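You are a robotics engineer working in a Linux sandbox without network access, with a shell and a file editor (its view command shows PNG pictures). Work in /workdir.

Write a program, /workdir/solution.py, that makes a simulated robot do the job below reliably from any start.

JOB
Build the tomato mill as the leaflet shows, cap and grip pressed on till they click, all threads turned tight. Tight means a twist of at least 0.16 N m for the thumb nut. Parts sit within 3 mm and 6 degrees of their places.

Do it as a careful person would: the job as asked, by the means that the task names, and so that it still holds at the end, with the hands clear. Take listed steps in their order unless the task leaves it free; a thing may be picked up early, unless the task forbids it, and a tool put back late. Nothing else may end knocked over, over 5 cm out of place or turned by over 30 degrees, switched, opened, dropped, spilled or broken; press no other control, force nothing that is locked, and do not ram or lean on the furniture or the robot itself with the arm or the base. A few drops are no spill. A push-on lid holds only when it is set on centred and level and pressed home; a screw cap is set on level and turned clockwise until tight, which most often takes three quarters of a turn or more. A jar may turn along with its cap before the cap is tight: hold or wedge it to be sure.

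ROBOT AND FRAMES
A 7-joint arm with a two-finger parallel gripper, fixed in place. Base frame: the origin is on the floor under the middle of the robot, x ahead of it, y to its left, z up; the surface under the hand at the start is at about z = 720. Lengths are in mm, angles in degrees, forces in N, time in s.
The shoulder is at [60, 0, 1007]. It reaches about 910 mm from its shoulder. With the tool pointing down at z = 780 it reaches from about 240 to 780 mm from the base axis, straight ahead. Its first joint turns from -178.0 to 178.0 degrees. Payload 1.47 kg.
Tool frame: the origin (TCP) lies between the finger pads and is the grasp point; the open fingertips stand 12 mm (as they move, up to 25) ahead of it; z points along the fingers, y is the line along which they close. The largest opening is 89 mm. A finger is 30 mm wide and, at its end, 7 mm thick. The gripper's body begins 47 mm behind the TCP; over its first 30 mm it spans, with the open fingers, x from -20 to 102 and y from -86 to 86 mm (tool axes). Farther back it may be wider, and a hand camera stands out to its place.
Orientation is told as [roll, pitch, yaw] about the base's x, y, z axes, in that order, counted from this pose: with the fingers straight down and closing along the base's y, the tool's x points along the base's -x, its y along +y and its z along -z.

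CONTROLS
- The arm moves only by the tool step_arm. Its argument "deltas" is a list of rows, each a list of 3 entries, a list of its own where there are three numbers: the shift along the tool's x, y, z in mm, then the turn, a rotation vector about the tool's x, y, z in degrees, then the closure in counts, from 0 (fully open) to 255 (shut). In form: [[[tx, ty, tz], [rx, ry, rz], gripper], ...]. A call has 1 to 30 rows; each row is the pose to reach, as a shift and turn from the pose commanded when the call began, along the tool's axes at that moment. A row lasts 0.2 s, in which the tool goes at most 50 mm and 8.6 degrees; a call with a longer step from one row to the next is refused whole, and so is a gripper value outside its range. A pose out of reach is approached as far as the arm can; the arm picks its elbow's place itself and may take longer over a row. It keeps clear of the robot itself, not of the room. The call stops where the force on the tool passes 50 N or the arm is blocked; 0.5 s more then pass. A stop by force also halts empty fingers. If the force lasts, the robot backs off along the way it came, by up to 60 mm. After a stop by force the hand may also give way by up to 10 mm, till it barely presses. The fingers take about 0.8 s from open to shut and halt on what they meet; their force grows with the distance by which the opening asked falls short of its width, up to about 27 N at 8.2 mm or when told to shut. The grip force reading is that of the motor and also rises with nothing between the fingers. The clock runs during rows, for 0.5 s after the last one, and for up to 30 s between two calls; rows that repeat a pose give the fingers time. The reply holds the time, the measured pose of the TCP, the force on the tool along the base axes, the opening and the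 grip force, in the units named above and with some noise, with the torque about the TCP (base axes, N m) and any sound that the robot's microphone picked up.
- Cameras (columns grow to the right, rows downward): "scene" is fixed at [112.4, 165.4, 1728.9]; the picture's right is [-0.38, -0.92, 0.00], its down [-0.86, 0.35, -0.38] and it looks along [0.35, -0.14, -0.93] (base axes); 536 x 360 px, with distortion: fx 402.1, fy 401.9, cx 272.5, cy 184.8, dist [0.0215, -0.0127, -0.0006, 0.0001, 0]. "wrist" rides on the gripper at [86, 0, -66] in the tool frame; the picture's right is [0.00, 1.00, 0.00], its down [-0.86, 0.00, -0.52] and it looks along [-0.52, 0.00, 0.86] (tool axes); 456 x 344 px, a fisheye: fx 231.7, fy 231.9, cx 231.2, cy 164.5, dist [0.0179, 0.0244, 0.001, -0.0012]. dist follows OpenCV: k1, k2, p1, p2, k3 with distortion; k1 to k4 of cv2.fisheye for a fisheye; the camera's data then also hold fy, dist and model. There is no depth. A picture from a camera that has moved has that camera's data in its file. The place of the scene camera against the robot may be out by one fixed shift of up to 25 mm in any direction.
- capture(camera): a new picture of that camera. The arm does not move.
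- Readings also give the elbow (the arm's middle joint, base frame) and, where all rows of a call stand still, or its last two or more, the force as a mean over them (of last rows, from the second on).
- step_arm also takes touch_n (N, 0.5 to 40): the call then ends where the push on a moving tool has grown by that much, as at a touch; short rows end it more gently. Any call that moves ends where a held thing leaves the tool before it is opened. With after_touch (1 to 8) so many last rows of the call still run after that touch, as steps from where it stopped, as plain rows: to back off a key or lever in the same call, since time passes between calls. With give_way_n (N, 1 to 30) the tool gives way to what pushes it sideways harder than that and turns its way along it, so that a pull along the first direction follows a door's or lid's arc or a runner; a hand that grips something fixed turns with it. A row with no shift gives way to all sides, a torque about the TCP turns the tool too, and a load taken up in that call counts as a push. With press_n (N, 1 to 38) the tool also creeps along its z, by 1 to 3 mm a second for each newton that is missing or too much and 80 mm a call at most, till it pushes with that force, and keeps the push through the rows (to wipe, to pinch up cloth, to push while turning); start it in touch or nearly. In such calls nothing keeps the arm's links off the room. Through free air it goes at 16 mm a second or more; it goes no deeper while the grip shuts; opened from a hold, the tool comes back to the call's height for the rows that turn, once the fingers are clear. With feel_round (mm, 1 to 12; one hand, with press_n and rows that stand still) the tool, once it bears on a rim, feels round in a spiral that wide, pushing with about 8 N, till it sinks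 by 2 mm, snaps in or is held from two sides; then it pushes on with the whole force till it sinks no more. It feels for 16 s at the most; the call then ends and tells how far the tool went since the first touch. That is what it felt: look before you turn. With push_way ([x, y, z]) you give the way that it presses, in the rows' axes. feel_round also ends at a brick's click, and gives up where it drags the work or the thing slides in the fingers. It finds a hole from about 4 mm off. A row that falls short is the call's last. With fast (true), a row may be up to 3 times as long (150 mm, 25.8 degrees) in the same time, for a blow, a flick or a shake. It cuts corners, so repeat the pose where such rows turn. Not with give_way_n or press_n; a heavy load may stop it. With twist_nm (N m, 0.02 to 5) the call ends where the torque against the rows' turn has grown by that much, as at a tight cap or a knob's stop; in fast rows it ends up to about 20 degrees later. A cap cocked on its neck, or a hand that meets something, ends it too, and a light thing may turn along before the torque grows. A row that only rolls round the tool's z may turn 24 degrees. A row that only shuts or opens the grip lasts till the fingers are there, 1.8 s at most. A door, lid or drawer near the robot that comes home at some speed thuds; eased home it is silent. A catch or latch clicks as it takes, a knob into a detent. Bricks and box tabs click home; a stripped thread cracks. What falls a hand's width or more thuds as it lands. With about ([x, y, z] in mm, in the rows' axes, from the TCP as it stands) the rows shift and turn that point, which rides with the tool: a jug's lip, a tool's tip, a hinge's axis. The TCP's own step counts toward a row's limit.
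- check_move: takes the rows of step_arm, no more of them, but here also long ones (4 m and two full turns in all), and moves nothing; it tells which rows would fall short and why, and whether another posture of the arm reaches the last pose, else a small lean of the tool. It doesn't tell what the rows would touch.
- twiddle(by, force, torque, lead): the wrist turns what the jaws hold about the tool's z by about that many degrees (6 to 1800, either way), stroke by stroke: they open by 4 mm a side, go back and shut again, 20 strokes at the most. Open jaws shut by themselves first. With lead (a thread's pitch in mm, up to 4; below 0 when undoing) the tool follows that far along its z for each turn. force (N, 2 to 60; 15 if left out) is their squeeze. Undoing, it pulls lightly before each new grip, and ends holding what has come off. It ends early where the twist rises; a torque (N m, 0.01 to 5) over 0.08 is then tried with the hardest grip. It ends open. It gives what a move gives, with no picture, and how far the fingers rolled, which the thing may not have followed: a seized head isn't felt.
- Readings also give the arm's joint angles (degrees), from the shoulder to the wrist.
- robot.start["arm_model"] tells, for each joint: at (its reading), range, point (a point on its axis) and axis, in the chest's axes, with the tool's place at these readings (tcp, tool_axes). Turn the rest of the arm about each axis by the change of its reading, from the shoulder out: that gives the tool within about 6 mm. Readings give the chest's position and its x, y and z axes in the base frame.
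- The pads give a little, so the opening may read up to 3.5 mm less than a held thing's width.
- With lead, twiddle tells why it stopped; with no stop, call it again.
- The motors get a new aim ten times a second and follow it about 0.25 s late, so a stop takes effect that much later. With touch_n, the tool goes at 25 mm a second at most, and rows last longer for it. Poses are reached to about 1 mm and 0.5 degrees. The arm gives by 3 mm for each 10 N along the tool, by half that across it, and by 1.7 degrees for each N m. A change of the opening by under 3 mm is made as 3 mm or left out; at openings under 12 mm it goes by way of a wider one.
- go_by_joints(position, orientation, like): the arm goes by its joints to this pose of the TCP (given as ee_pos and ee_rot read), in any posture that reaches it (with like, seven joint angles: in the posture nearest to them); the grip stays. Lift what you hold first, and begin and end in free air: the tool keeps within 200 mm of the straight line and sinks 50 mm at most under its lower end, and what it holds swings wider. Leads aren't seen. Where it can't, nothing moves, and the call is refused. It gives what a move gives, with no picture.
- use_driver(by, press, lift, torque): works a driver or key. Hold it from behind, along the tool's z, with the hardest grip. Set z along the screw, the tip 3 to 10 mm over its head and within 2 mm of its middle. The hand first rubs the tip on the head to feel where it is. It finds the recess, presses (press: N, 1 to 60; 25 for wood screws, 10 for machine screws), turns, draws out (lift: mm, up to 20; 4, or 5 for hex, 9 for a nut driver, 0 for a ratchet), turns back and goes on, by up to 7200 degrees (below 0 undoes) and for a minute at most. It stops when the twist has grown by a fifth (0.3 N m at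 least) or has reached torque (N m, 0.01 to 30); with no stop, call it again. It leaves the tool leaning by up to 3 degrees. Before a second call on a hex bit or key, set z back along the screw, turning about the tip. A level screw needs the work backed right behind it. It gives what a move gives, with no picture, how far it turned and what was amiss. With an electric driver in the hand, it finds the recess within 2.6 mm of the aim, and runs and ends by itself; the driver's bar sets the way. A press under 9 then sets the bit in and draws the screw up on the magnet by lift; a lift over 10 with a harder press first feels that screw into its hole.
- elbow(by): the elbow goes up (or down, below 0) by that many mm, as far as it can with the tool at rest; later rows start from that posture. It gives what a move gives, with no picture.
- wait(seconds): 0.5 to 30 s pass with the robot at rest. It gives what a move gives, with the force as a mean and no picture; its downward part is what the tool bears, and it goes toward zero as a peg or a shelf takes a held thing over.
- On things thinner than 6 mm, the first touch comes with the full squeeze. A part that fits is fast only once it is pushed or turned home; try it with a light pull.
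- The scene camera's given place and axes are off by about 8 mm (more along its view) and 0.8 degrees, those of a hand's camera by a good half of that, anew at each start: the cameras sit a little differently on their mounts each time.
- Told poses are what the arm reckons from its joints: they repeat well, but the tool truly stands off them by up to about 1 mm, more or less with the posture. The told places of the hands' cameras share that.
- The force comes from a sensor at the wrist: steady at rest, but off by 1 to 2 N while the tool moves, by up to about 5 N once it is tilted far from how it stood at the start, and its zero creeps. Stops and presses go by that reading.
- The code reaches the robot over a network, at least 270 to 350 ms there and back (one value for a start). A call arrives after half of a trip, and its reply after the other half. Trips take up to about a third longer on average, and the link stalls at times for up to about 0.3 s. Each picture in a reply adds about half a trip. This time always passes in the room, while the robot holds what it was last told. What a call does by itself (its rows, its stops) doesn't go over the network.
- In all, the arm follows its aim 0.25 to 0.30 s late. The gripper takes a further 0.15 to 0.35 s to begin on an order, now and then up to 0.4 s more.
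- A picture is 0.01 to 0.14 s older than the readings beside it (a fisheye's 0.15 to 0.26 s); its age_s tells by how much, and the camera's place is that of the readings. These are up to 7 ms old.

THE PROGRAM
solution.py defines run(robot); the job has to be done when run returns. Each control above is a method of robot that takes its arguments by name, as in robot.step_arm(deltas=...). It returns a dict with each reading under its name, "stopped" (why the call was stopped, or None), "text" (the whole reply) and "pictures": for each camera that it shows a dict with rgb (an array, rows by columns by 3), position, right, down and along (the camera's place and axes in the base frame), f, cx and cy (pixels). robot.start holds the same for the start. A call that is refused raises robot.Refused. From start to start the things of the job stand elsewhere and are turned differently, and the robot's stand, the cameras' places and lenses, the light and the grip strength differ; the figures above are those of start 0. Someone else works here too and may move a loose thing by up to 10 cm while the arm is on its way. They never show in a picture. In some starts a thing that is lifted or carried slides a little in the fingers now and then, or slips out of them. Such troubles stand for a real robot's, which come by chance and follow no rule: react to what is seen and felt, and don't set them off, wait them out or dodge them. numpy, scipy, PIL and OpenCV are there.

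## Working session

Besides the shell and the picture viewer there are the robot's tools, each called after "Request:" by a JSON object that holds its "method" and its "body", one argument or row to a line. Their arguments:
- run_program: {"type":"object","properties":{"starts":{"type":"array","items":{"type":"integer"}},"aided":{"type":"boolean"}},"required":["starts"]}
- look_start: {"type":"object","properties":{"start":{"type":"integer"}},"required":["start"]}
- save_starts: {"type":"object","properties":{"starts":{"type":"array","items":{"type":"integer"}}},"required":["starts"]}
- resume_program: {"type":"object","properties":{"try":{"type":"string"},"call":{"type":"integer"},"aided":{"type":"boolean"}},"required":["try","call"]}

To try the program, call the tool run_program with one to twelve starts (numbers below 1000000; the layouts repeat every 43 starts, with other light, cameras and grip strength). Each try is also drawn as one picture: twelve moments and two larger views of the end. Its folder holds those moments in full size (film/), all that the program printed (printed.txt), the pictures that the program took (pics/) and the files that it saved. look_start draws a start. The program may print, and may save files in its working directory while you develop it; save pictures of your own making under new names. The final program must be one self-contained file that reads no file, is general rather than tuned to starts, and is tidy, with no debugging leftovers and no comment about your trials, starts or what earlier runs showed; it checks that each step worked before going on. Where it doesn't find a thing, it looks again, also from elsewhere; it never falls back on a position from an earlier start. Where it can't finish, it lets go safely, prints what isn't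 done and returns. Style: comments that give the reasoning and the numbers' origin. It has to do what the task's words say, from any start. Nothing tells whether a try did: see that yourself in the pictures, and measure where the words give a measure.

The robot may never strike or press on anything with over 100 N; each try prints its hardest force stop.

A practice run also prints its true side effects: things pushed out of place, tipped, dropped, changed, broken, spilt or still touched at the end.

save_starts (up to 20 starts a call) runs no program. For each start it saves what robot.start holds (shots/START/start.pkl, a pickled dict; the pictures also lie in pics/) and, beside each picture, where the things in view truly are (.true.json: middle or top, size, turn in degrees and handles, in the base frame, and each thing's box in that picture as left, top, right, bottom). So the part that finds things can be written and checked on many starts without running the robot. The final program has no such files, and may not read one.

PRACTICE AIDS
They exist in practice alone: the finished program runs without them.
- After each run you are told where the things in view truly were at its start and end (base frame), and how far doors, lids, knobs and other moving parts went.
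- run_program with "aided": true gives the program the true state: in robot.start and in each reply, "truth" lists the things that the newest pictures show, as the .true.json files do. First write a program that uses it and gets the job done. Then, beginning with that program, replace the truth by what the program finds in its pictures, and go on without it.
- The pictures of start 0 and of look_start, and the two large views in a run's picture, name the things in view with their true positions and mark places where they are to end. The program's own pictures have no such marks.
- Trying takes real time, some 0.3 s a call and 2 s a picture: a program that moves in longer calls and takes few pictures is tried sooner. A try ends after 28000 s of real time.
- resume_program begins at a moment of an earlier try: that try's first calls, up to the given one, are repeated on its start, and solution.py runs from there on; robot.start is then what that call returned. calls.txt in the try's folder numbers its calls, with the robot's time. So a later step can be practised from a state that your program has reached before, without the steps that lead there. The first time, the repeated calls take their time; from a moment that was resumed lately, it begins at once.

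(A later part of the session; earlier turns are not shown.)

Request:
{"method": "run_program", "body": {
  "starts": [0,2,4,5,10,14,15,19,22,27,33,38],
  "aided": true
}}

```text
start 0: the program ran to its end; ended at 91 s after 50 calls; force stops 0; side effects: none; picture: runs/010_start0/film.png
truly, at the start (base frame, mm): mill stand middle [476.0, 1.0, 808.0], turned -88.0 degrees; catch bowl middle [558.0, 201.0, 755.0], turned 176.0 degrees; red hopper middle [344.0, 305.0, 762.0], turned -165.0 degrees; sieve disc middle [539.0, 367.0, 741.0], turned -90.0 degrees; mill paddle middle [481.0, -390.0, 792.0], turned -3.0 degrees; press weight middle [501.0, -210.0, 738.0], turned 106.0 degrees; orange sleeve middle [428.0, -138.0, 729.0], turned -3.0 degrees; orange sleeve middle [445.0, -310.0, 740.0], turned 53.0 degrees; bridge bar middle [282.0, -265.0, 732.0], turned -99.0 degrees; flanged bush middle [400.0, -367.0, 740.0], turned -22.0 degrees; mill crank middle [568.0, -281.0, 747.0], turned -13.0 degrees; thumb nut middle [605.0, -171.0, 737.0], turned -168.0 degrees; thumb nut middle [494.0, -295.0, 737.0], turned -64.0 degrees; red cap middle [344.0, -346.0, 738.0], turned 161.0 degrees; wooden grip middle [382.0, -205.0, 741.0], turned 119.0 degrees; mill parts board middle [454.0, -295.0, 733.0], turned -90.0 degrees
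truly, at the end (base frame, mm): mill stand middle [476.0, 1.0, 808.0], turned -88.0 degrees; catch bowl middle [558.0, 201.0, 755.0], turned 176.0 degrees; red hopper middle [344.0, 305.0, 762.0], turned -165.0 degrees; sieve disc middle [539.0, 367.0, 741.0], turned -90.0 degrees; mill paddle middle [481.0, -390.0, 792.0], turned -3.0 degrees; press weight middle [501.0, -210.0, 738.0], turned 106.0 degrees; orange sleeve middle [428.0, -138.0, 729.0], turned -3.0 degrees; orange sleeve middle [445.0, -310.0, 740.0], turned 53.0 degrees; bridge bar middle [282.0, -265.0, 732.0], turned -99.0 degrees; flanged bush middle [400.0, -367.0, 740.0], turned -22.0 degrees; mill crank middle [568.0, -281.0, 747.0], turned -13.0 degrees; thumb nut middle [605.0, -171.0, 737.0], turned -168.0 degrees; thumb nut middle [494.0, -295.0, 737.0], turned -64.0 degrees; red cap middle [344.0, -346.0, 738.0], turned 161.0 degrees; wooden grip middle [382.0, -205.0, 741.0], turned 119.0 degrees; mill parts board middle [454.0, -295.0, 733.0], turned -90.0 degrees

start 2: the program ran to its end; ended at 64 s after 36 calls; force stops 0; side effects: none; picture: runs/010_start2/film.png
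truly, at the start (base frame, mm): mill stand middle [464.0, 88.0, 808.0], turned -114.0 degrees; catch bowl middle [607.0, 320.0, 755.0], turned -135.0 degrees; red hopper middle [427.0, 388.0, 762.0], turned -90.0 degrees; sieve disc middle [602.0, 467.0, 741.0], turned -90.0 degrees; mill paddle middle [483.0, -268.0, 793.0], turned 15.0 degrees; press weight middle [439.0, -181.0, 738.0], turned 23.0 degrees; orange sleeve middle [559.0, -272.0, 740.0], turned -48.0 degrees; orange sleeve middle [408.0, -114.0, 740.0], turned -101.0 degrees; bridge bar middle [295.0, -123.0, 735.0], turned 91.0 degrees; flanged bush middle [593.0, -160.0, 740.0], turned 44.0 degrees; mill crank middle [367.0, -241.0, 747.0], turned 72.0 degrees; thumb nut middle [591.0, -87.0, 737.0], turned 150.0 degrees; thumb nut middle [518.0, -150.0, 737.0], turned 138.0 degrees; red cap middle [449.0, -100.0, 738.0], turned -115.0 degrees; wooden grip middle [367.0, -107.0, 741.0], turned 67.0 degrees; mill parts board middle [449.0, -197.0, 733.0], turned -88.0 degrees
truly, at the end (base frame, mm): mill stand middle [464.0, 88.0, 808.0], turned -114.0 degrees; catch bowl middle [607.0, 320.0, 755.0], turned -135.0 degrees; red hopper middle [427.0, 388.0, 762.0], turned -90.0 degrees; sieve disc middle [602.0, 467.0, 741.0], turned -90.0 degrees; mill paddle middle [483.0, -268.0, 793.0], turned 15.0 degrees; press weight middle [439.0, -181.0, 738.0], turned 23.0 degrees; orange sleeve middle [559.0, -272.0, 740.0], turned -48.0 degrees; orange sleeve middle [408.0, -114.0, 740.0], turned -101.0 degrees; bridge bar middle [295.0, -123.0, 735.0], turned 91.0 degrees; flanged bush middle [593.0, -160.0, 740.0], turned 44.0 degrees; mill crank middle [367.0, -241.0, 747.0], turned 72.0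 degrees; thumb nut middle [591.0, -87.0, 737.0], turned 150.0 degrees; thumb nut middle [518.0, -150.0, 737.0], turned 138.0 degrees; red cap middle [449.0, -100.0, 738.0], turned -115.0 degrees; wooden grip middle [367.0, -107.0, 741.0], turned 67.0 degrees; mill parts board middle [449.0, -197.0, 733.0], turned -88.0 degrees

start 4: the program ran to its end; ended at 92 s after 50 calls; force stops 0; side effects: none; picture: runs/010_start4/film.png
truly, at the start (base frame, mm): mill stand middle [439.0, 49.0, 808.0], turned 85.0 degrees; catch bowl middle [536.0, 261.0, 755.0], turned -91.0 degrees; red hopper middle [371.0, 328.0, 762.0], turned -91.0 degrees; sieve disc middle [547.0, 407.0, 741.0], turned -91.0 degrees; mill paddle middle [412.0, -335.0, 792.0], turned 155.0 degrees; press weight middle [522.0, -276.0, 738.0], turned 180.0 degrees; orange sleeve middle [513.0, -77.0, 729.0], turned 3.0 degrees; orange sleeve middle [345.0, -76.0, 729.0], turned 8.0 degrees; bridge bar middle [320.0, -240.0, 735.0], turned -90.0 degrees; flanged bush middle [506.0, -203.0, 740.0], turned -122.0 degrees; mill crank middle [395.0, -204.0, 747.0], turned 163.0 degrees; thumb nut middle [604.0, -174.0, 737.0], turned -62.0 degrees; thumb nut middle [536.0, -346.0, 737.0], turned 77.0 degrees; red cap middle [458.0, -248.0, 738.0], turned -77.0 degrees; wooden grip middle [440.0, -108.0, 741.0], turned -58.0 degrees; mill parts board middle [455.0, -240.0, 733.0], turned -90.0 degrees
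truly, at the end (base frame, mm): mill stand middle [439.0, 49.0, 808.0], turned 85.0 degrees; catch bowl middle [536.0, 261.0, 755.0], turned -91.0 degrees; red hopper middle [371.0, 328.0, 762.0], turned -91.0 degrees; sieve disc middle [547.0, 407.0, 741.0], turned -91.0 degrees; mill paddle middle [412.0, -335.0, 792.0], turned 155.0 degrees; press weight middle [522.0, -276.0, 738.0], turned 180.0 degrees; orange sleeve middle [513.0, -77.0, 729.0], turned 3.0 degrees; orange sleeve middle [345.0, -76.0, 729.0], turned 8.0 degrees; bridge bar middle [320.0, -240.0, 735.0], turned -90.0 degrees; flanged bush middle [506.0, -203.0, 740.0], turned -122.0 degrees; mill crank middle [395.0, -204.0, 747.0], turned 163.0 degrees; thumb nut middle [604.0, -174.0, 737.0], turned -62.0 degrees; thumb nut middle [536.0, -346.0, 737.0], turned 77.0 degrees; red cap middle [458.0, -248.0, 738.0], turned -77.0 degrees; wooden grip middle [440.0, -108.0, 741.0], turned -58.0 degrees; mill parts board middle [455.0, -240.0, 733.0], turned -90.0 degrees

start 5: the program ran to its end; ended at 91 s after 51 calls; force stops 0; side effects: none; picture: runs/010_start5/film.png
truly, at the start (base frame, mm): mill stand middle [413.0, -10.0, 808.0], turned 94.0 degrees; catch bowl middle [590.0, 214.0, 755.0], turned -13.0 degrees; red hopper middle [348.0, 251.0, 762.0], turned 128.0 degrees; sieve disc middle [545.0, 350.0, 741.0], turned -89.0 degrees; mill paddle middle [441.0, -391.0, 792.0], turned -92.0 degrees; press weight middle [472.0, -206.0, 738.0], turned -10.0 degrees; orange sleeve middle [551.0, -227.0, 740.0], turned -153.0 degrees; orange sleeve middle [364.0, -201.0, 740.0], turned -98.0 degrees; bridge bar middle [304.0, -306.0, 735.0], turned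 -92.0 degrees; flanged bush middle [543.0, -279.0, 740.0], turned -135.0 degrees; mill crank middle [398.0, -279.0, 747.0], turned 121.0 degrees; thumb nut middle [544.0, -168.0, 730.0], turned 56.0 degrees; thumb nut middle [519.0, -379.0, 737.0], turned -83.0 degrees; red cap middle [298.0, -151.0, 729.0], turned 170.0 degrees; wooden grip middle [365.0, -387.0, 741.0], turned -17.0 degrees; hopper board middle [446.0, 268.0, 725.0], turned -89.0 degrees
truly, at the end (base frame, mm): mill stand middle [413.0, -10.0, 808.0], turned 94.0 degrees; catch bowl middle [590.0, 214.0, 755.0], turned -13.0 degrees; red hopper middle [348.0, 251.0, 762.0], turned 128.0 degrees; sieve disc middle [545.0, 350.0, 741.0], turned -89.0 degrees; mill paddle middle [441.0, -391.0, 792.0], turned -92.0 degrees; press weight middle [472.0, -206.0, 738.0], turned -10.0 degrees; orange sleeve middle [551.0, -227.0, 740.0], turned -153.0 degrees; orange sleeve middle [364.0, -201.0, 740.0], turned -98.0 degrees; bridge bar middle [304.0, -306.0, 735.0], turned -92.0 degrees; mill crank middle [483.0, -307.0, 747.0], turned 115.0 degrees; thumb nut middle [544.0, -168.0, 730.0], turned 56.0 degrees; thumb nut middle [519.0, -379.0, 737.0], turned -83.0 degrees; red cap middle [298.0, -151.0, 729.0], turned 170.0 degrees; wooden grip middle [366.0, -385.0, 741.0], turned 62.0 degrees; mill parts board middle [439.0, -311.0, 733.0], turned -92.0 degrees; mill leaflet middle [804.0, -126.0, 853.0], turned -97.0 degrees

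start 10: the program ran to its end; ended at 79 s after 41 calls; force stops 0; side effects: none; picture: runs/010_start10/film.png
truly, at the start (base frame, mm): mill stand middle [402.0, 373.0, 808.0], turned 28.0 degrees; catch bowl middle [368.0, 604.0, 755.0], turned -47.0 degrees; red hopper middle [203.0, 538.0, 762.0], turned -47.0 degrees; sieve disc middle [275.0, 717.0, 741.0], turned -47.0 degrees; mill paddle middle [693.0, 99.0, 792.0], turned -45.0 degrees; press weight middle [618.0, 219.0, 738.0], turned -131.0 degrees; orange sleeve middle [457.0, 201.0, 729.0], turned 50.0 degrees; orange sleeve middle [571.0, 185.0, 740.0], turned -9.0 degrees; bridge bar middle [502.0, 79.0, 735.0], turned -52.0 degrees; flanged bush middle [766.0, 132.0, 740.0], turned -33.0 degrees; mill crank middle [632.0, 274.0, 747.0], turned 135.0 degrees; thumb nut middle [642.0, 320.0, 737.0], turned -135.0 degrees; thumb nut middle [740.0, 247.0, 737.0], turned -14.0 degrees; red cap middle [771.0, 194.0, 738.0], turned 77.0 degrees; wooden grip middle [504.0, 230.0, 737.0], turned 135.0 degrees; mill parts board middle [633.0, 152.0, 733.0], turned -45.0 degrees
truly, at the end (base frame, mm): mill stand middle [402.0, 373.0, 808.0], turned 28.0 degrees; catch bowl middle [368.0, 604.0, 755.0], turned -47.0 degrees; red hopper middle [203.0, 538.0, 762.0], turned -47.0 degrees; sieve disc middle [275.0, 717.0, 741.0], turned -47.0 degrees; mill paddle middle [693.0, 99.0, 792.0], turned -45.0 degrees; press weight middle [618.0, 219.0, 738.0], turned -131.0 degrees; orange sleeve middle [457.0, 201.0, 729.0], turned 50.0 degrees; orange sleeve middle [571.0, 185.0, 740.0], turned -9.0 degrees; bridge bar middle [502.0, 79.0, 735.0], turned -52.0 degrees; flanged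 bush middle [766.0, 132.0, 740.0], turned -33.0 degrees; mill crank middle [632.0, 274.0, 747.0], turned 135.0 degrees; thumb nut middle [642.0, 320.0, 737.0], turned -135.0 degrees; thumb nut middle [740.0, 247.0, 737.0], turned -14.0 degrees; red cap middle [771.0, 194.0, 738.0], turned 77.0 degrees; wooden grip middle [504.0, 230.0, 737.0], turned 135.0 degrees; mill parts board middle [633.0, 152.0, 733.0], turned -45.0 degrees

start 14: the program ran to its end; ended at 90 s after 49 calls; force stops 0; side effects: none; picture: runs/010_start14/film.png
truly, at the start (base frame, mm): mill stand middle [318.0, 369.0, 808.0], turned 32.0 degrees; catch bowl middle [305.0, 623.0, 755.0], turned -131.0 degrees; red hopper middle [97.0, 500.0, 762.0], turned -75.0 degrees; sieve disc middle [169.0, 709.0, 741.0], turned -47.0 degrees; mill paddle middle [587.0, 134.0, 792.0], turned -45.0 degrees; press weight middle [330.0, 188.0, 736.0], turned 109.0 degrees; orange sleeve middle [493.0, 179.0, 740.0], turned 3.0 degrees; orange sleeve middle [694.0, 215.0, 740.0], turned 86.0 degrees; bridge bar middle [513.0, 86.0, 735.0], turned -49.0 degrees; flanged bush middle [584.0, 258.0, 740.0], turned 27.0 degrees; mill crank middle [463.0, 245.0, 747.0], turned -47.0 degrees; thumb nut middle [502.0, 365.0, 733.0], turned -98.0 degrees; thumb nut middle [390.0, 100.0, 737.0], turned 117.0 degrees; red cap middle [515.0, 254.0, 738.0], turned -67.0 degrees; wooden grip middle [423.0, 206.0, 741.0], turned 147.0 degrees; mill parts board middle [527.0, 187.0, 733.0], turned -45.0 degrees
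truly, at the end (base frame, mm): mill stand middle [318.0, 369.0, 808.0], turned 32.0 degrees; catch bowl middle [305.0, 623.0, 755.0], turned -131.0 degrees; red hopper middle [97.0, 500.0, 762.0], turned -75.0 degrees; sieve disc middle [169.0, 709.0, 741.0], turned -47.0 degrees; mill paddle middle [587.0, 134.0, 792.0], turned -45.0 degrees; press weight middle [330.0, 188.0, 736.0], turned 109.0 degrees; orange sleeve middle [493.0, 179.0, 740.0], turned 3.0 degrees; orange sleeve middle [694.0, 215.0, 740.0], turned 86.0 degrees; bridge bar middle [513.0, 86.0, 735.0], turned -49.0 degrees; flanged bush middle [584.0, 258.0, 740.0], turned 27.0 degrees; mill crank middle [463.0, 245.0, 747.0], turned -47.0 degrees; thumb nut middle [502.0, 365.0, 733.0], turned -98.0 degrees; thumb nut middle [390.0, 100.0, 737.0], turned 117.0 degrees; red cap middle [515.0, 254.0, 738.0], turned -67.0 degrees; wooden grip middle [423.0, 206.0, 741.0], turned 147.0 degrees; mill parts board middle [527.0, 187.0, 733.0], turned -45.0 degrees

start 15: the program ran to its end; ended at 87 s after 48 calls; force stops 0; side effects: none; picture: runs/010_start15/film.png
truly, at the start (base frame, mm): mill stand middle [461.0, -59.0, 808.0], turned -15.0 degrees; catch bowl middle [550.0, 170.0, 755.0], turned 93.0 degrees; red hopper middle [302.0, 185.0, 762.0], turned -92.0 degrees; sieve disc middle [506.0, 313.0, 741.0], turned -97.0 degrees; mill paddle middle [463.0, -424.0, 792.0], turned -86.0 degrees; press weight middle [491.0, -317.0, 738.0], turned -86.0 degrees; orange sleeve middle [572.0, -229.0, 740.0], turned -44.0 degrees; orange sleeve middle [592.0, -390.0, 740.0], turned 153.0 degrees; bridge bar middle [317.0, -324.0, 735.0], turned 103.0 degrees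; flanged bush middle [550.0, -301.0, 740.0], turned -29.0 degrees; mill crank middle [404.0, -295.0, 747.0], turned 10.0 degrees; thumb nut middle [450.0, -200.0, 732.0], turned 172.0 degrees; thumb nut middle [584.0, -446.0, 737.0], turned -176.0 degrees; red cap middle [395.0, -202.0, 732.0], turned -138.0 degrees; wooden grip middle [532.0, -214.0, 741.0], turned 140.0 degrees; mill parts board middle [452.0, -344.0, 733.0], turned -86.0 degrees
truly, at the end (base frame, mm): mill stand middle [461.0, -59.0, 808.0], turned -15.0 degrees; catch bowl middle [550.0, 170.0, 755.0], turned 93.0 degrees; red hopper middle [302.0, 185.0, 762.0], turned -92.0 degrees; sieve disc middle [506.0, 313.0, 741.0], turned -97.0 degrees; mill paddle middle [463.0, -424.0, 792.0], turned -86.0 degrees; press weight middle [491.0, -317.0, 738.0], turned -86.0 degrees; orange sleeve middle [572.0, -229.0, 740.0], turned -44.0 degrees; orange sleeve middle [592.0, -390.0, 740.0], turned 153.0 degrees; bridge bar middle [317.0, -324.0, 735.0], turned 103.0 degrees; flanged bush middle [550.0, -301.0, 740.0], turned -29.0 degrees; mill crank middle [404.0, -295.0, 747.0], turned 10.0 degrees; thumb nut middle [450.0, -200.0, 732.0], turned 172.0 degrees; thumb nut middle [584.0, -446.0, 737.0], turned -176.0 degrees; red cap middle [395.0, -202.0, 732.0], turned -138.0 degrees; wooden grip middle [532.0, -214.0, 741.0], turned 140.0 degrees; mill parts board middle [452.0, -344.0, 733.0], turned -86.0 degrees

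start 19: the program ran to its end; ended at 82 s after 46 calls; force stops 0; side effects: none; picture: runs/010_start19/film.png
truly, at the start (base frame, mm): mill stand middle [485.0, 100.0, 808.0], turned -90.0 degrees; catch bowl middle [611.0, 309.0, 755.0], turned -31.0 degrees; red hopper middle [379.0, 392.0, 762.0], turned 21.0 degrees; sieve disc middle [624.0, 476.0, 741.0], turned -179.0 degrees; mill paddle middle [464.0, -290.0, 792.0], turned -85.0 degrees; press weight middle [490.0, -182.0, 738.0], turned -85.0 degrees; orange sleeve middle [558.0, -196.0, 740.0], turned 25.0 degrees; orange sleeve middle [599.0, -112.0, 740.0], turned 4.0 degrees; bridge bar middle [311.0, -169.0, 735.0], turned 108.0 degrees; flanged bush middle [606.0, -297.0, 740.0], turned 166.0 degrees; mill crank middle [405.0, -190.0, 747.0], turned 175.0 degrees; thumb nut middle [487.0, -62.0, 732.0], turned 10.0 degrees; thumb nut middle [539.0, -253.0, 737.0], turned 101.0 degrees; red cap middle [598.0, -76.0, 738.0], turned -118.0 degrees; wooden grip middle [543.0, -24.0, 731.0], turned -76.0 degrees; hopper board middle [469.0, 395.0, 725.0], turned -90.0 degrees
truly, at the end (base frame, mm): mill stand middle [485.0, 100.0, 808.0], turned -90.0 degrees; catch bowl middle [611.0, 309.0, 755.0], turned -31.0 degrees; red hopper middle [379.0, 392.0, 762.0], turned 21.0 degrees; sieve disc middle [624.0, 476.0, 741.0], turned -179.0 degrees; mill paddle middle [464.0, -290.0, 792.0], turned -85.0 degrees; press weight middle [490.0, -182.0, 738.0], turned -85.0 degrees; orange sleeve middle [558.0, -196.0, 740.0], turned 25.0 degrees; orange sleeve middle [599.0, -112.0, 740.0], turned 4.0 degrees; bridge bar middle [311.0, -169.0, 735.0], turned 108.0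 degrees; flanged bush middle [606.0, -297.0, 740.0], turned 166.0 degrees; mill crank middle [405.0, -190.0, 747.0], turned 175.0 degrees; thumb nut middle [487.0, -62.0, 732.0], turned 10.0 degrees; thumb nut middle [539.0, -253.0, 737.0], turned 101.0 degrees; red cap middle [598.0, -76.0, 738.0], turned -118.0 degrees; wooden grip middle [543.0, -24.0, 731.0], turned -76.0 degrees; mill leaflet middle [769.0, -42.0, 853.0], turned -99.0 degrees

start 22: the program ran to its end; ended at 96 s after 49 calls; force stops 0; side effects: none; picture: runs/010_start22/film.png
truly, at the start (base frame, mm): mill stand middle [379.0, 415.0, 808.0], turned 36.0 degrees; catch bowl middle [301.0, 612.0, 755.0], turned -42.0 degrees; red hopper middle [140.0, 501.0, 762.0], turned 38.0 degrees; sieve disc middle [199.0, 717.0, 741.0], turned -42.0 degrees; mill paddle middle [652.0, 95.0, 793.0], turned -96.0 degrees; press weight middle [608.0, 233.0, 738.0], turned -45.0 degrees; orange sleeve middle [537.0, 257.0, 740.0], turned -20.0 degrees; orange sleeve middle [515.0, 161.0, 740.0], turned -132.0 degrees; bridge bar middle [502.0, 92.0, 735.0], turned -45.0 degrees; flanged bush middle [619.0, 383.0, 740.0], turned 46.0 degrees; mill crank middle [448.0, 227.0, 747.0], turned -11.0 degrees; thumb nut middle [556.0, 349.0, 732.0], turned -24.0 degrees; thumb nut middle [780.0, 219.0, 737.0], turned -36.0 degrees; red cap middle [367.0, 147.0, 728.0], turned -11.0 degrees; wooden grip middle [722.0, 184.0, 741.0], turned 10.0 degrees; mill parts board middle [598.0, 188.0, 733.0], turned -45.0 degrees
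truly, at the end (base frame, mm): mill stand middle [379.0, 415.0, 808.0], turned 36.0 degrees; catch bowl middle [301.0, 612.0, 755.0], turned -42.0 degrees; red hopper middle [140.0, 501.0, 762.0], turned 38.0 degrees; sieve disc middle [199.0, 717.0, 741.0], turned -42.0 degrees; mill paddle middle [652.0, 95.0, 793.0], turned -96.0 degrees; press weight middle [608.0, 233.0, 738.0], turned -45.0 degrees; orange sleeve middle [537.0, 257.0, 740.0], turned -20.0 degrees; orange sleeve middle [515.0, 161.0, 740.0], turned -132.0 degrees; bridge bar middle [502.0, 92.0, 735.0], turned -45.0 degrees; flanged bush middle [619.0, 383.0, 740.0], turned 46.0 degrees; mill crank middle [448.0, 227.0, 747.0], turned -11.0 degrees; thumb nut middle [556.0, 349.0, 732.0], turned -24.0 degrees; thumb nut middle [780.0, 219.0, 737.0], turned -36.0 degrees; wooden grip middle [722.0, 184.0, 741.0], turned 10.0 degrees; mill parts board middle [598.0, 188.0, 733.0], turned -45.0 degrees; mill leaflet middle [708.0, 533.0, 853.0], turned -42.0 degrees

start 27: the program ran to its end; ended at 78 s after 42 calls; force stops 0; side effects: none; picture: runs/010_start27/film.png
truly, at the start (base frame, mm): mill stand middle [463.0, 58.0, 808.0], turned -91.0 degrees; catch bowl middle [548.0, 273.0, 755.0], turned -130.0 degrees; red hopper middle [377.0, 340.0, 762.0], turned -92.0 degrees; sieve disc middle [554.0, 414.0, 741.0], turned -92.0 degrees; mill paddle middle [397.0, -329.0, 792.0], turned 97.0 degrees; press weight middle [602.0, -100.0, 736.0], turned 7.0 degrees; orange sleeve middle [533.0, -285.0, 740.0], turned -39.0 degrees; orange sleeve middle [385.0, -93.0, 730.0], turned -60.0 degrees; bridge bar middle [297.0, -155.0, 735.0], turned -109.0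 degrees; flanged bush middle [579.0, -253.0, 740.0], turned -1.0 degrees; mill crank middle [395.0, -224.0, 747.0], turned -90.0 degrees; thumb nut middle [577.0, -158.0, 737.0], turned 86.0 degrees; thumb nut middle [580.0, -350.0, 737.0], turned 180.0 degrees; red cap middle [475.0, -318.0, 738.0], turned 76.0 degrees; wooden grip middle [578.0, -212.0, 741.0], turned 108.0 degrees; mill parts board middle [455.0, -240.0, 733.0], turned -90.0 degrees
truly, at the end (base frame, mm): mill stand middle [463.0, 58.0, 808.0], turned -91.0 degrees; catch bowl middle [548.0, 273.0, 755.0], turned -130.0 degrees; red hopper middle [377.0, 340.0, 762.0], turned -92.0 degrees; sieve disc middle [554.0, 414.0, 741.0], turned -92.0 degrees; mill paddle middle [397.0, -329.0, 792.0], turned 97.0 degrees; press weight middle [602.0, -100.0, 736.0], turned 7.0 degrees; orange sleeve middle [533.0, -285.0, 740.0], turned -39.0 degrees; orange sleeve middle [385.0, -93.0, 730.0], turned -60.0 degrees; bridge bar middle [297.0, -155.0, 735.0], turned -109.0 degrees; flanged bush middle [579.0, -253.0, 740.0], turned -1.0 degrees; mill crank middle [395.0, -224.0, 747.0], turned -90.0 degrees; thumb nut middle [577.0, -158.0, 737.0], turned 86.0 degrees; thumb nut middle [580.0, -350.0, 737.0], turned 180.0 degrees; red cap middle [475.0, -318.0, 738.0], turned 76.0 degrees; wooden grip middle [578.0, -212.0, 741.0], turned 108.0 degrees; mill leaflet middle [804.0, -137.0, 853.0], turned -85.0 degrees

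start 33: the program ran to its end; ended at 88 s after 47 calls; force stops 0; side effects: none; picture: runs/010_start33/film.png
truly, at the start (base frame, mm): mill stand middle [257.0, 394.0, 808.0], turned 67.0 degrees; catch bowl middle [251.0, 708.0, 752.0], turned -44.0 degrees; red hopper middle [23.0, 520.0, 762.0], turned 159.0 degrees; sieve disc middle [105.0, 748.0, 741.0], turned -46.0 degrees; mill paddle middle [551.0, 170.0, 792.0], turned -45.0 degrees; press weight middle [501.0, 242.0, 738.0], turned 82.0 degrees; orange sleeve middle [524.0, 306.0, 740.0], turned -83.0 degrees; orange sleeve middle [342.0, 279.0, 730.0], turned 118.0 degrees; bridge bar middle [396.0, 127.0, 735.0], turned -45.0 degrees; flanged bush middle [507.0, 80.0, 740.0], turned -83.0 degrees; mill crank middle [438.0, 192.0, 747.0], turned -45.0 degrees; thumb nut middle [578.0, 294.0, 737.0], turned 137.0 degrees; thumb nut middle [645.0, 246.0, 737.0], turned -134.0 degrees; red cap middle [479.0, 417.0, 729.0], turned 43.0 degrees; wooden grip middle [618.0, 207.0, 741.0], turned 170.0 degrees; mill parts board middle [491.0, 223.0, 733.0], turned -45.0 degrees
truly, at the end (base frame, mm): mill stand middle [257.0, 394.0, 808.0], turned 67.0 degrees; catch bowl middle [251.0, 708.0, 752.0], turned -44.0 degrees; red hopper middle [23.0, 520.0, 762.0], turned 159.0 degrees; sieve disc middle [105.0, 748.0, 741.0], turned -46.0 degrees; mill paddle middle [551.0, 170.0, 792.0], turned -45.0 degrees; press weight middle [501.0, 242.0, 738.0], turned 82.0 degrees; orange sleeve middle [524.0, 306.0, 740.0], turned -83.0 degrees; orange sleeve middle [342.0, 279.0, 730.0], turned 118.0 degrees; bridge bar middle [396.0, 127.0, 735.0], turned -45.0 degrees;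 flanged bush middle [507.0, 80.0, 740.0], turned -83.0 degrees; mill crank middle [438.0, 192.0, 747.0], turned -45.0 degrees; thumb nut middle [578.0, 294.0, 737.0], turned 137.0 degrees; thumb nut middle [645.0, 246.0, 737.0], turned -134.0 degrees; red cap middle [479.0, 417.0, 729.0], turned 43.0 degrees; wooden grip middle [618.0, 207.0, 741.0], turned 170.0 degrees; hopper board middle [90.0, 621.0, 725.0], turned -46.0 degrees

start 38: the program ran to its end; ended at 89 s after 50 calls; force stops 0; side effects: none; picture: runs/010_start38/film.png
truly, at the start (base frame, mm): mill stand middle [477.0, -44.0, 808.0], turned -92.0 degrees; catch bowl middle [580.0, 199.0, 755.0], turned -89.0 degrees; red hopper middle [399.0, 249.0, 762.0], turned 103.0 degrees; sieve disc middle [548.0, 322.0, 741.0], turned -87.0 degrees; mill paddle middle [490.0, -438.0, 792.0], turned 100.0 degrees; press weight middle [480.0, -345.0, 738.0], turned -67.0 degrees; orange sleeve middle [602.0, -437.0, 740.0], turned 40.0 degrees; orange sleeve middle [598.0, -293.0, 740.0], turned -122.0 degrees; bridge bar middle [285.0, -367.0, 731.0], turned 90.0 degrees; flanged bush middle [395.0, -310.0, 740.0], turned 69.0 degrees; mill crank middle [463.0, -222.0, 747.0], turned 93.0 degrees; thumb nut middle [588.0, -195.0, 730.0], turned 7.0 degrees; thumb nut middle [376.0, -418.0, 737.0], turned -141.0 degrees; red cap middle [540.0, -248.0, 738.0], turned 166.0 degrees; wooden grip middle [326.0, -162.0, 731.0], turned -133.0 degrees; mill parts board middle [455.0, -340.0, 733.0], turned -90.0 degrees
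truly, at the end (base frame, mm): mill stand middle [477.0, -44.0, 808.0], turned -92.0 degrees; catch bowl middle [580.0, 199.0, 755.0], turned -89.0 degrees; red hopper middle [399.0, 249.0, 762.0], turned 103.0 degrees; sieve disc middle [548.0, 322.0, 741.0], turned -87.0 degrees; mill paddle middle [490.0, -438.0, 792.0], turned 100.0 degrees; press weight middle [480.0, -345.0, 738.0], turned -67.0 degrees; orange sleeve middle [602.0, -437.0, 740.0], turned 40.0 degrees; bridge bar middle [285.0, -367.0, 731.0], turned 90.0 degrees; flanged bush middle [395.0, -310.0, 740.0], turned 69.0 degrees; mill crank middle [463.0, -222.0, 747.0], turned 93.0 degrees; thumb nut middle [588.0, -195.0, 730.0], turned 7.0 degrees; thumb nut middle [376.0, -418.0, 737.0], turned -141.0 degrees; red cap middle [540.0, -248.0, 738.0], turned 166.0 degrees; mill leaflet middle [779.0, -287.0, 853.0], turned -90.0 degrees; mill parts board middle [455.0, -340.0, 733.0], turned -90.0 degrees
```

```bash
cd /workdir/runs; ls -d --full-time -l 010*/shots.pkl | cut -c30-; grep -E "refused|noik|no view" 010*/log.txt | cut -c1-250
```

```text
936 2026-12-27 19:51:27.374769600 +0000 010_start0/shots.pkl
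534 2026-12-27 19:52:32.902772364 +0000 010_start10/shots.pkl
787 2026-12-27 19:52:09.886771393 +0000 010_start14/shots.pkl
944 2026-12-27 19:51:32.230769805 +0000 010_start15/shots.pkl
226 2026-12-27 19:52:40.592250171 +0000 010_start19/shots.pkl
396 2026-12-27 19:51:16.158769127 +0000 010_start2/shots.pkl
936 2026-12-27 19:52:42.186772755 +0000 010_start22/shots.pkl
508 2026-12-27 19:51:22.752411446 +0000 010_start27/shots.pkl
942 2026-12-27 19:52:05.018020097 +0000 010_start33/shots.pkl
924 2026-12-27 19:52:03.982771144 +0000 010_start38/shots.pkl
936 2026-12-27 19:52:15.182771616 +0000 010_start4/shots.pkl
936 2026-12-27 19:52:50.727236760 +0000 010_start5/shots.pkl
```

```bash
cd /workdir && ls -la . dev dev/src && wc -l dev/*.py dev/src/*.py
```

```text
.:
total 60
drwxr-xr-x  8 agent agent  4096 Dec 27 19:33 .
drwxr-xr-x 22 root  root   4096 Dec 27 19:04 ..
drwxr-xr-x  3 agent agent  4096 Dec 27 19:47 dev
drwxr-xr-x  2 agent agent  4096 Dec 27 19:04 pics
drwxr-xr-x 22 agent agent  4096 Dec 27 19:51 runs
drwxr-xr-x 49 agent agent  4096 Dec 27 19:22 shots
-rw-r--r--  1 agent agent 23190 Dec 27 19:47 solution.py
drwxr-xr-x  3 agent agent  4096 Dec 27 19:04 start0
drwxr-xr-x  2 agent agent  4096 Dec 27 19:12 v

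dev:
total 64
drwxr-xr-x 3 agent agent 4096 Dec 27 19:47 .
drwxr-xr-x 8 agent agent 4096 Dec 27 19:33 ..
-rw-r--r-- 1 agent agent 5410 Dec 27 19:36 base0.py
-rw-r--r-- 1 agent agent 1852 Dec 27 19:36 e1.py
-rw-r--r-- 1 agent agent 4308 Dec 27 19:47 e2.py
-rw-r--r-- 1 agent agent 3910 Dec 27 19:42 m1.pkl
-rw-r--r-- 1 agent agent  636 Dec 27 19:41 m1.py
-rw-r--r-- 1 agent agent  803 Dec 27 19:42 m2.py
-rw-r--r-- 1 agent agent 1056 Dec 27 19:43 m3.py
-rw-r--r-- 1 agent agent 7032 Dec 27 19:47 meas.py
-rw-r--r-- 1 agent agent 1566 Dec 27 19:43 shapes0.py
drwxr-xr-x 2 agent agent 4096 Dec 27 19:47 src
-rw-r--r-- 1 agent agent  625 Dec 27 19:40 viz.py

dev/src:
total 32
drwxr-xr-x 2 agent agent 4096 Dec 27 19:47 .
drwxr-xr-x 3 agent agent 4096 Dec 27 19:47 ..
-rw-r--r-- 1 agent agent 2360 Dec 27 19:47 10_geom.py
-rw-r--r-- 1 agent agent 6751 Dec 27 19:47 20_solids.py
-rw-r--r-- 1 agent agent 2886 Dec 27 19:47 30_parts.py
-rw-r--r-- 1 agent agent 6885 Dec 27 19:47 40_hand.py
   97 dev/base0.py
   23 dev/e1.py
   60 dev/e2.py
   11 dev/m1.py
   10 dev/m2.py
   18 dev/m3.py
  105 dev/meas.py
   18 dev/shapes0.py
   10 dev/viz.py
   98 dev/src/10_geom.py
  140 dev/src/20_solids.py
   56 dev/src/30_parts.py
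  141 dev/src/40_hand.py
  787 total
```

```bash
cd /workdir/dev && cat src/10_geom.py src/20_solids.py
```

```text
import functools
import itertools

import cv2
import numpy as np
from scipy.spatial.transform import Rotation

X, Y, Z = np.eye(3)
DOWN = np.diag([-1.0, 1.0, -1.0])   # the tool's axes at roll = pitch = yaw = 0


class Trouble(Exception):
    """A step did not work out; the caller may try it again."""


# ---------------------------------------------------------------- geometry

def norm(v):
    return np.linalg.norm(v, axis=-1)


def unit(v):
    v = np.asarray(v, float)
    return v / np.maximum(norm(v), 1e-12)[..., None]


def turn(vector):
    """Rotation matrix of a rotation vector in degrees."""
    return cv2.Rodrigues(np.radians(np.asarray(vector, float)))[0]


def turn_of(matrix):
    return Rotation.from_matrix(matrix).as_rotvec(degrees=True)


def angle_between(a, b):
    return np.degrees(np.arctan2(norm(np.cross(a, b)), np.dot(a, b)))


def swing(a, b):
    """The smallest rotation that takes direction a to direction b."""
    axis = np.cross(a, b)
    if norm(axis) < 1e-9:
        axis = np.cross(a, X if abs(a[0]) < 0.9 else Y)
    return turn(unit(axis) * angle_between(a, b))


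def heading(v):
    return np.degrees(np.arctan2(v[1], v[0]))


def wrap(angle, period=360.0):
    return (angle + period / 2) % period - period / 2


class Pose:
    """A rigid placement; a @ b chains two, a(points) places points."""

    def __init__(self, p=(0, 0, 0), R=None):
        self.p = np.array(p, float)
        self.R = np.eye(3) if R is None else np.array(R, float)

    def __matmul__(self, other):
        return Pose(self(other.p), self.R @ other.R)

    def __call__(self, points):
        return np.asarray(points, float) @ self.R.T + self.p

    def local(self, points):
        return (np.asarray(points, float) - self.p) @ self.R

    def inverse(self):
        return Pose(-self.p @ self.R, self.R.T)

    def shifted(self, shift):
        return Pose(self.p + shift, self.R)

    def turned(self, R, about=None):
        about = self.p if about is None else about
        return Pose(about + R @ (self.p - about), R @ self.R)

    @property
    def axis(self):
        return self.R[:, 2]

    @property
    def tilt(self):
        return angle_between(self.axis, Z)

    @property
    def yaw(self):
        return heading((swing(self.axis, Z) @ self.R)[:, 0])


def upright(p, yaw=0.0):
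    return Pose(p, turn(Z * yaw))


# ---------------------------------------------------------------- solids
# Each solid tells the signed distance of points from it, and its edges as seen
# from an eye: curves, each as (points, tangents), sampled about `step` mm apart.

def line(a, b, step):
    a, b = np.asarray(a, float), np.asarray(b, float)
    n = max(1, round(norm(b - a) / step))
    return a + np.outer((np.arange(n) + 0.5) / n, b - a), np.tile(unit(b - a), (n, 1))


class Box:
    def __init__(self, x, y, z):
        low, high = np.array([x, y, z], float).T
        self.middle, self.half = (low + high) / 2, np.abs(high - low) / 2

    def distance(self, points):
        q = np.abs(points - self.middle) - self.half
        return norm(np.maximum(q, 0)) + np.minimum(q.max(-1), 0)

    def edges(self, eye, step):
        for k, signs in itertools.product(range(3), itertools.product((-1, 1), repeat=2)):
            ends = [self.middle + self.half * np.insert(signs, k, s) for s in (-1, 1)]
            yield line(*ends, step)


class Lathe:
    """The outline [(radius, z), ...], a closed polygon, spun round a line along z."""

    def __init__(self, outline, x=0.0):
        self.outline = np.array(outline, float)
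        self.origin = X * x
        self.middle = self.origin + Z * (self.outline[:, 1].min() + self.outline[:, 1].max()) / 2
        self.half = np.array([self.outline[:, 0].max()] * 2 + [np.ptp(self.outline[:, 1]) / 2])
        self.sides = [(a, b) for a, b in zip(self.outline, np.roll(self.outline, -1, 0)) if a[0] or b[0]]

    def distance(self, points):
        r, z = np.hypot(points[..., 0] - self.origin[0], points[..., 1]), points[..., 2]
        square, inside = np.full(r.shape, np.inf), np.zeros(r.shape, bool)
        for (r0, z0), (r1, z1) in self.sides:
            dr, dz, u, v = r1 - r0, z1 - z0, r - r0, z - z0
            t = np.clip((u * dr + v * dz) / (dr * dr + dz * dz), 0, 1)
            square = np.minimum(square, (u - t * dr) ** 2 + (v - t * dz) ** 2)
            if dz:
                inside ^= ((z0 > z) != (z1 > z)) & (u < v * dr / dz)
        return np.where(inside, -1, 1) * np.sqrt(square)

    def edges(self, eye, step):
        eye = eye - self.origin
        for r, z in self.outline[self.outline[:, 0] > 0]:
            a = np.linspace(0, 2 * np.pi, max(12, 4 * round(1.6 * r / step)), endpoint=False)
            yield (self.origin + np.c_[r * np.cos(a), r * np.sin(a), z + 0 * a],
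                   np.c_[-np.sin(a), np.cos(a), 0 * a])
        for (r0, z0), (r1, z1) in self.sides:
            # A cone's outline lies where its surface is tangent to the line of sight.
            if abs(z1 - z0) > 2.5:
                cosine = (r0 + (r1 - r0) * (eye[2] - z0) / (z1 - z0)) / max(norm(eye[:2]), 1e-6)
                for side in (-1, 1) if abs(cosine) < 1 else ():
                    a = np.arctan2(eye[1], eye[0]) + side * np.arccos(cosine)
                    out = np.array([np.cos(a), np.sin(a), 0])
                    yield line(self.origin + out * r0 + Z * z0, self.origin + out * r1 + Z * z1, step)


def rod(radius, bottom, top, x=0.0):
    return Lathe([(0, bottom), (radius, bottom), (radius, top), (0, top)], x)


class Blade:
    """The paddle's blade: a 2 mm sheet that winds from one azimuth and height to another."""

    def __init__(self, radius, start, end, low, high):
        self.radius, self.start, self.span = radius, np.radians(start), np.radians(end - start)
        self.low, self.rise = low, high - low
        self.middle, self.half = Z * (low + high) / 2, np.array([radius, radius, abs(self.rise) / 2 + 2])

    def at(self, share, r):
        a = self.start + share * self.span
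        return np.stack([r * np.cos(a), r * np.sin(a), self.low + share * self.rise], -1)

    def distance(self, points):
        r = np.hypot(points[..., 0], points[..., 1])
        a = np.arctan2(points[..., 1], points[..., 0])
        share = np.clip(0.5 + wrap(a - self.start - self.span / 2, 2 * np.pi) / self.span, 0, 1)
        return norm(points + Z - self.at(share, np.minimum(r, self.radius))) - 1

    def edges(self, eye, step):
        share = np.linspace(0, 1, round(abs(self.span) * self.radius / step))
        rim = self.at(share, self.radius)
        yield rim, unit(np.gradient(rim, axis=0))
        for end in np.array([0.0, 1.0]):
            yield line(self.at(end, 12), self.at(end, self.radius), step)


class Shape:
    """The union of some solids, less some holes."""

    def __init__(self, solids, holes=()):
        self.solids, self.holes = list(solids), list(holes)
        low = np.min([s.middle - s.half for s in solids], axis=0)
        high = np.max([s.middle + s.half for s in solids], axis=0)
        self.box = Box(*zip(low, high))
        self.middle, self.radius = self.box.middle, norm(self.box.half)

    def distance(self, points):
        d = np.min([s.distance(points) for s in self.solids], axis=0)
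        for hole in self.holes:
            d = np.maximum(d, -hole.distance(points))
        return d

    def edges(self, eye, step):
        curves = [c for s in self.solids + self.holes for c in s.edges(eye, step)]
        points, tangents = (np.vstack(c) for c in zip(*curves))
        on_surface = np.abs(self.distance(points)) < 0.45
        return points[on_surface], tangents[on_surface]

    def skin(self, step):
        """Points spread over the surface, about `step` mm apart."""
        axes = [np.arange(m - h - step / 2, m + h + step, step) for m, h in zip(self.middle, self.box.half)]
        grid = np.stack(np.meshgrid(*axes), -1).reshape(-1, 3)
        grid = grid[np.abs(self.distance(grid)) < 0.6 * step]
        slope = np.stack([self.distance(grid + e) - self.distance(grid - e) for e in 0.1 * np.eye(3)], -1)
        grid -= unit(slope) * self.distance(grid)[:, None]
        return np.vstack([grid, self.edges(self.middle, step)[0]])

    def blocks(self, starts, ends, margin=0.0):
        """Which of these straight lines pass through the shape (grown by margin)?"""
        starts, ends = np.broadcast_arrays(starts, ends)
        length, way = norm(ends - starts), unit(ends - starts)
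        with np.errstate(divide='ignore', invalid='ignore'):
            cuts = [(self.middle + s * (self.box.half + max(margin, 0) + 0.5) - starts) / way for s in (-1, 1)]
        t = np.maximum(np.nanmax(np.minimum(*cuts), axis=1), 0)
        last = np.minimum(np.nanmin(np.maximum(*cuts), axis=1), length)
        hit, live = np.zeros(len(t), bool), np.flatnonzero(t < last)
        while len(live):
            d = self.distance(starts[live] + way[live] * t[live, None]) - margin
            hit[live] = d < 0
            t[live] += np.maximum(d, 0.8)
            live = live[(d >= 0) & (t[live] < last[live])]
        return hit
```

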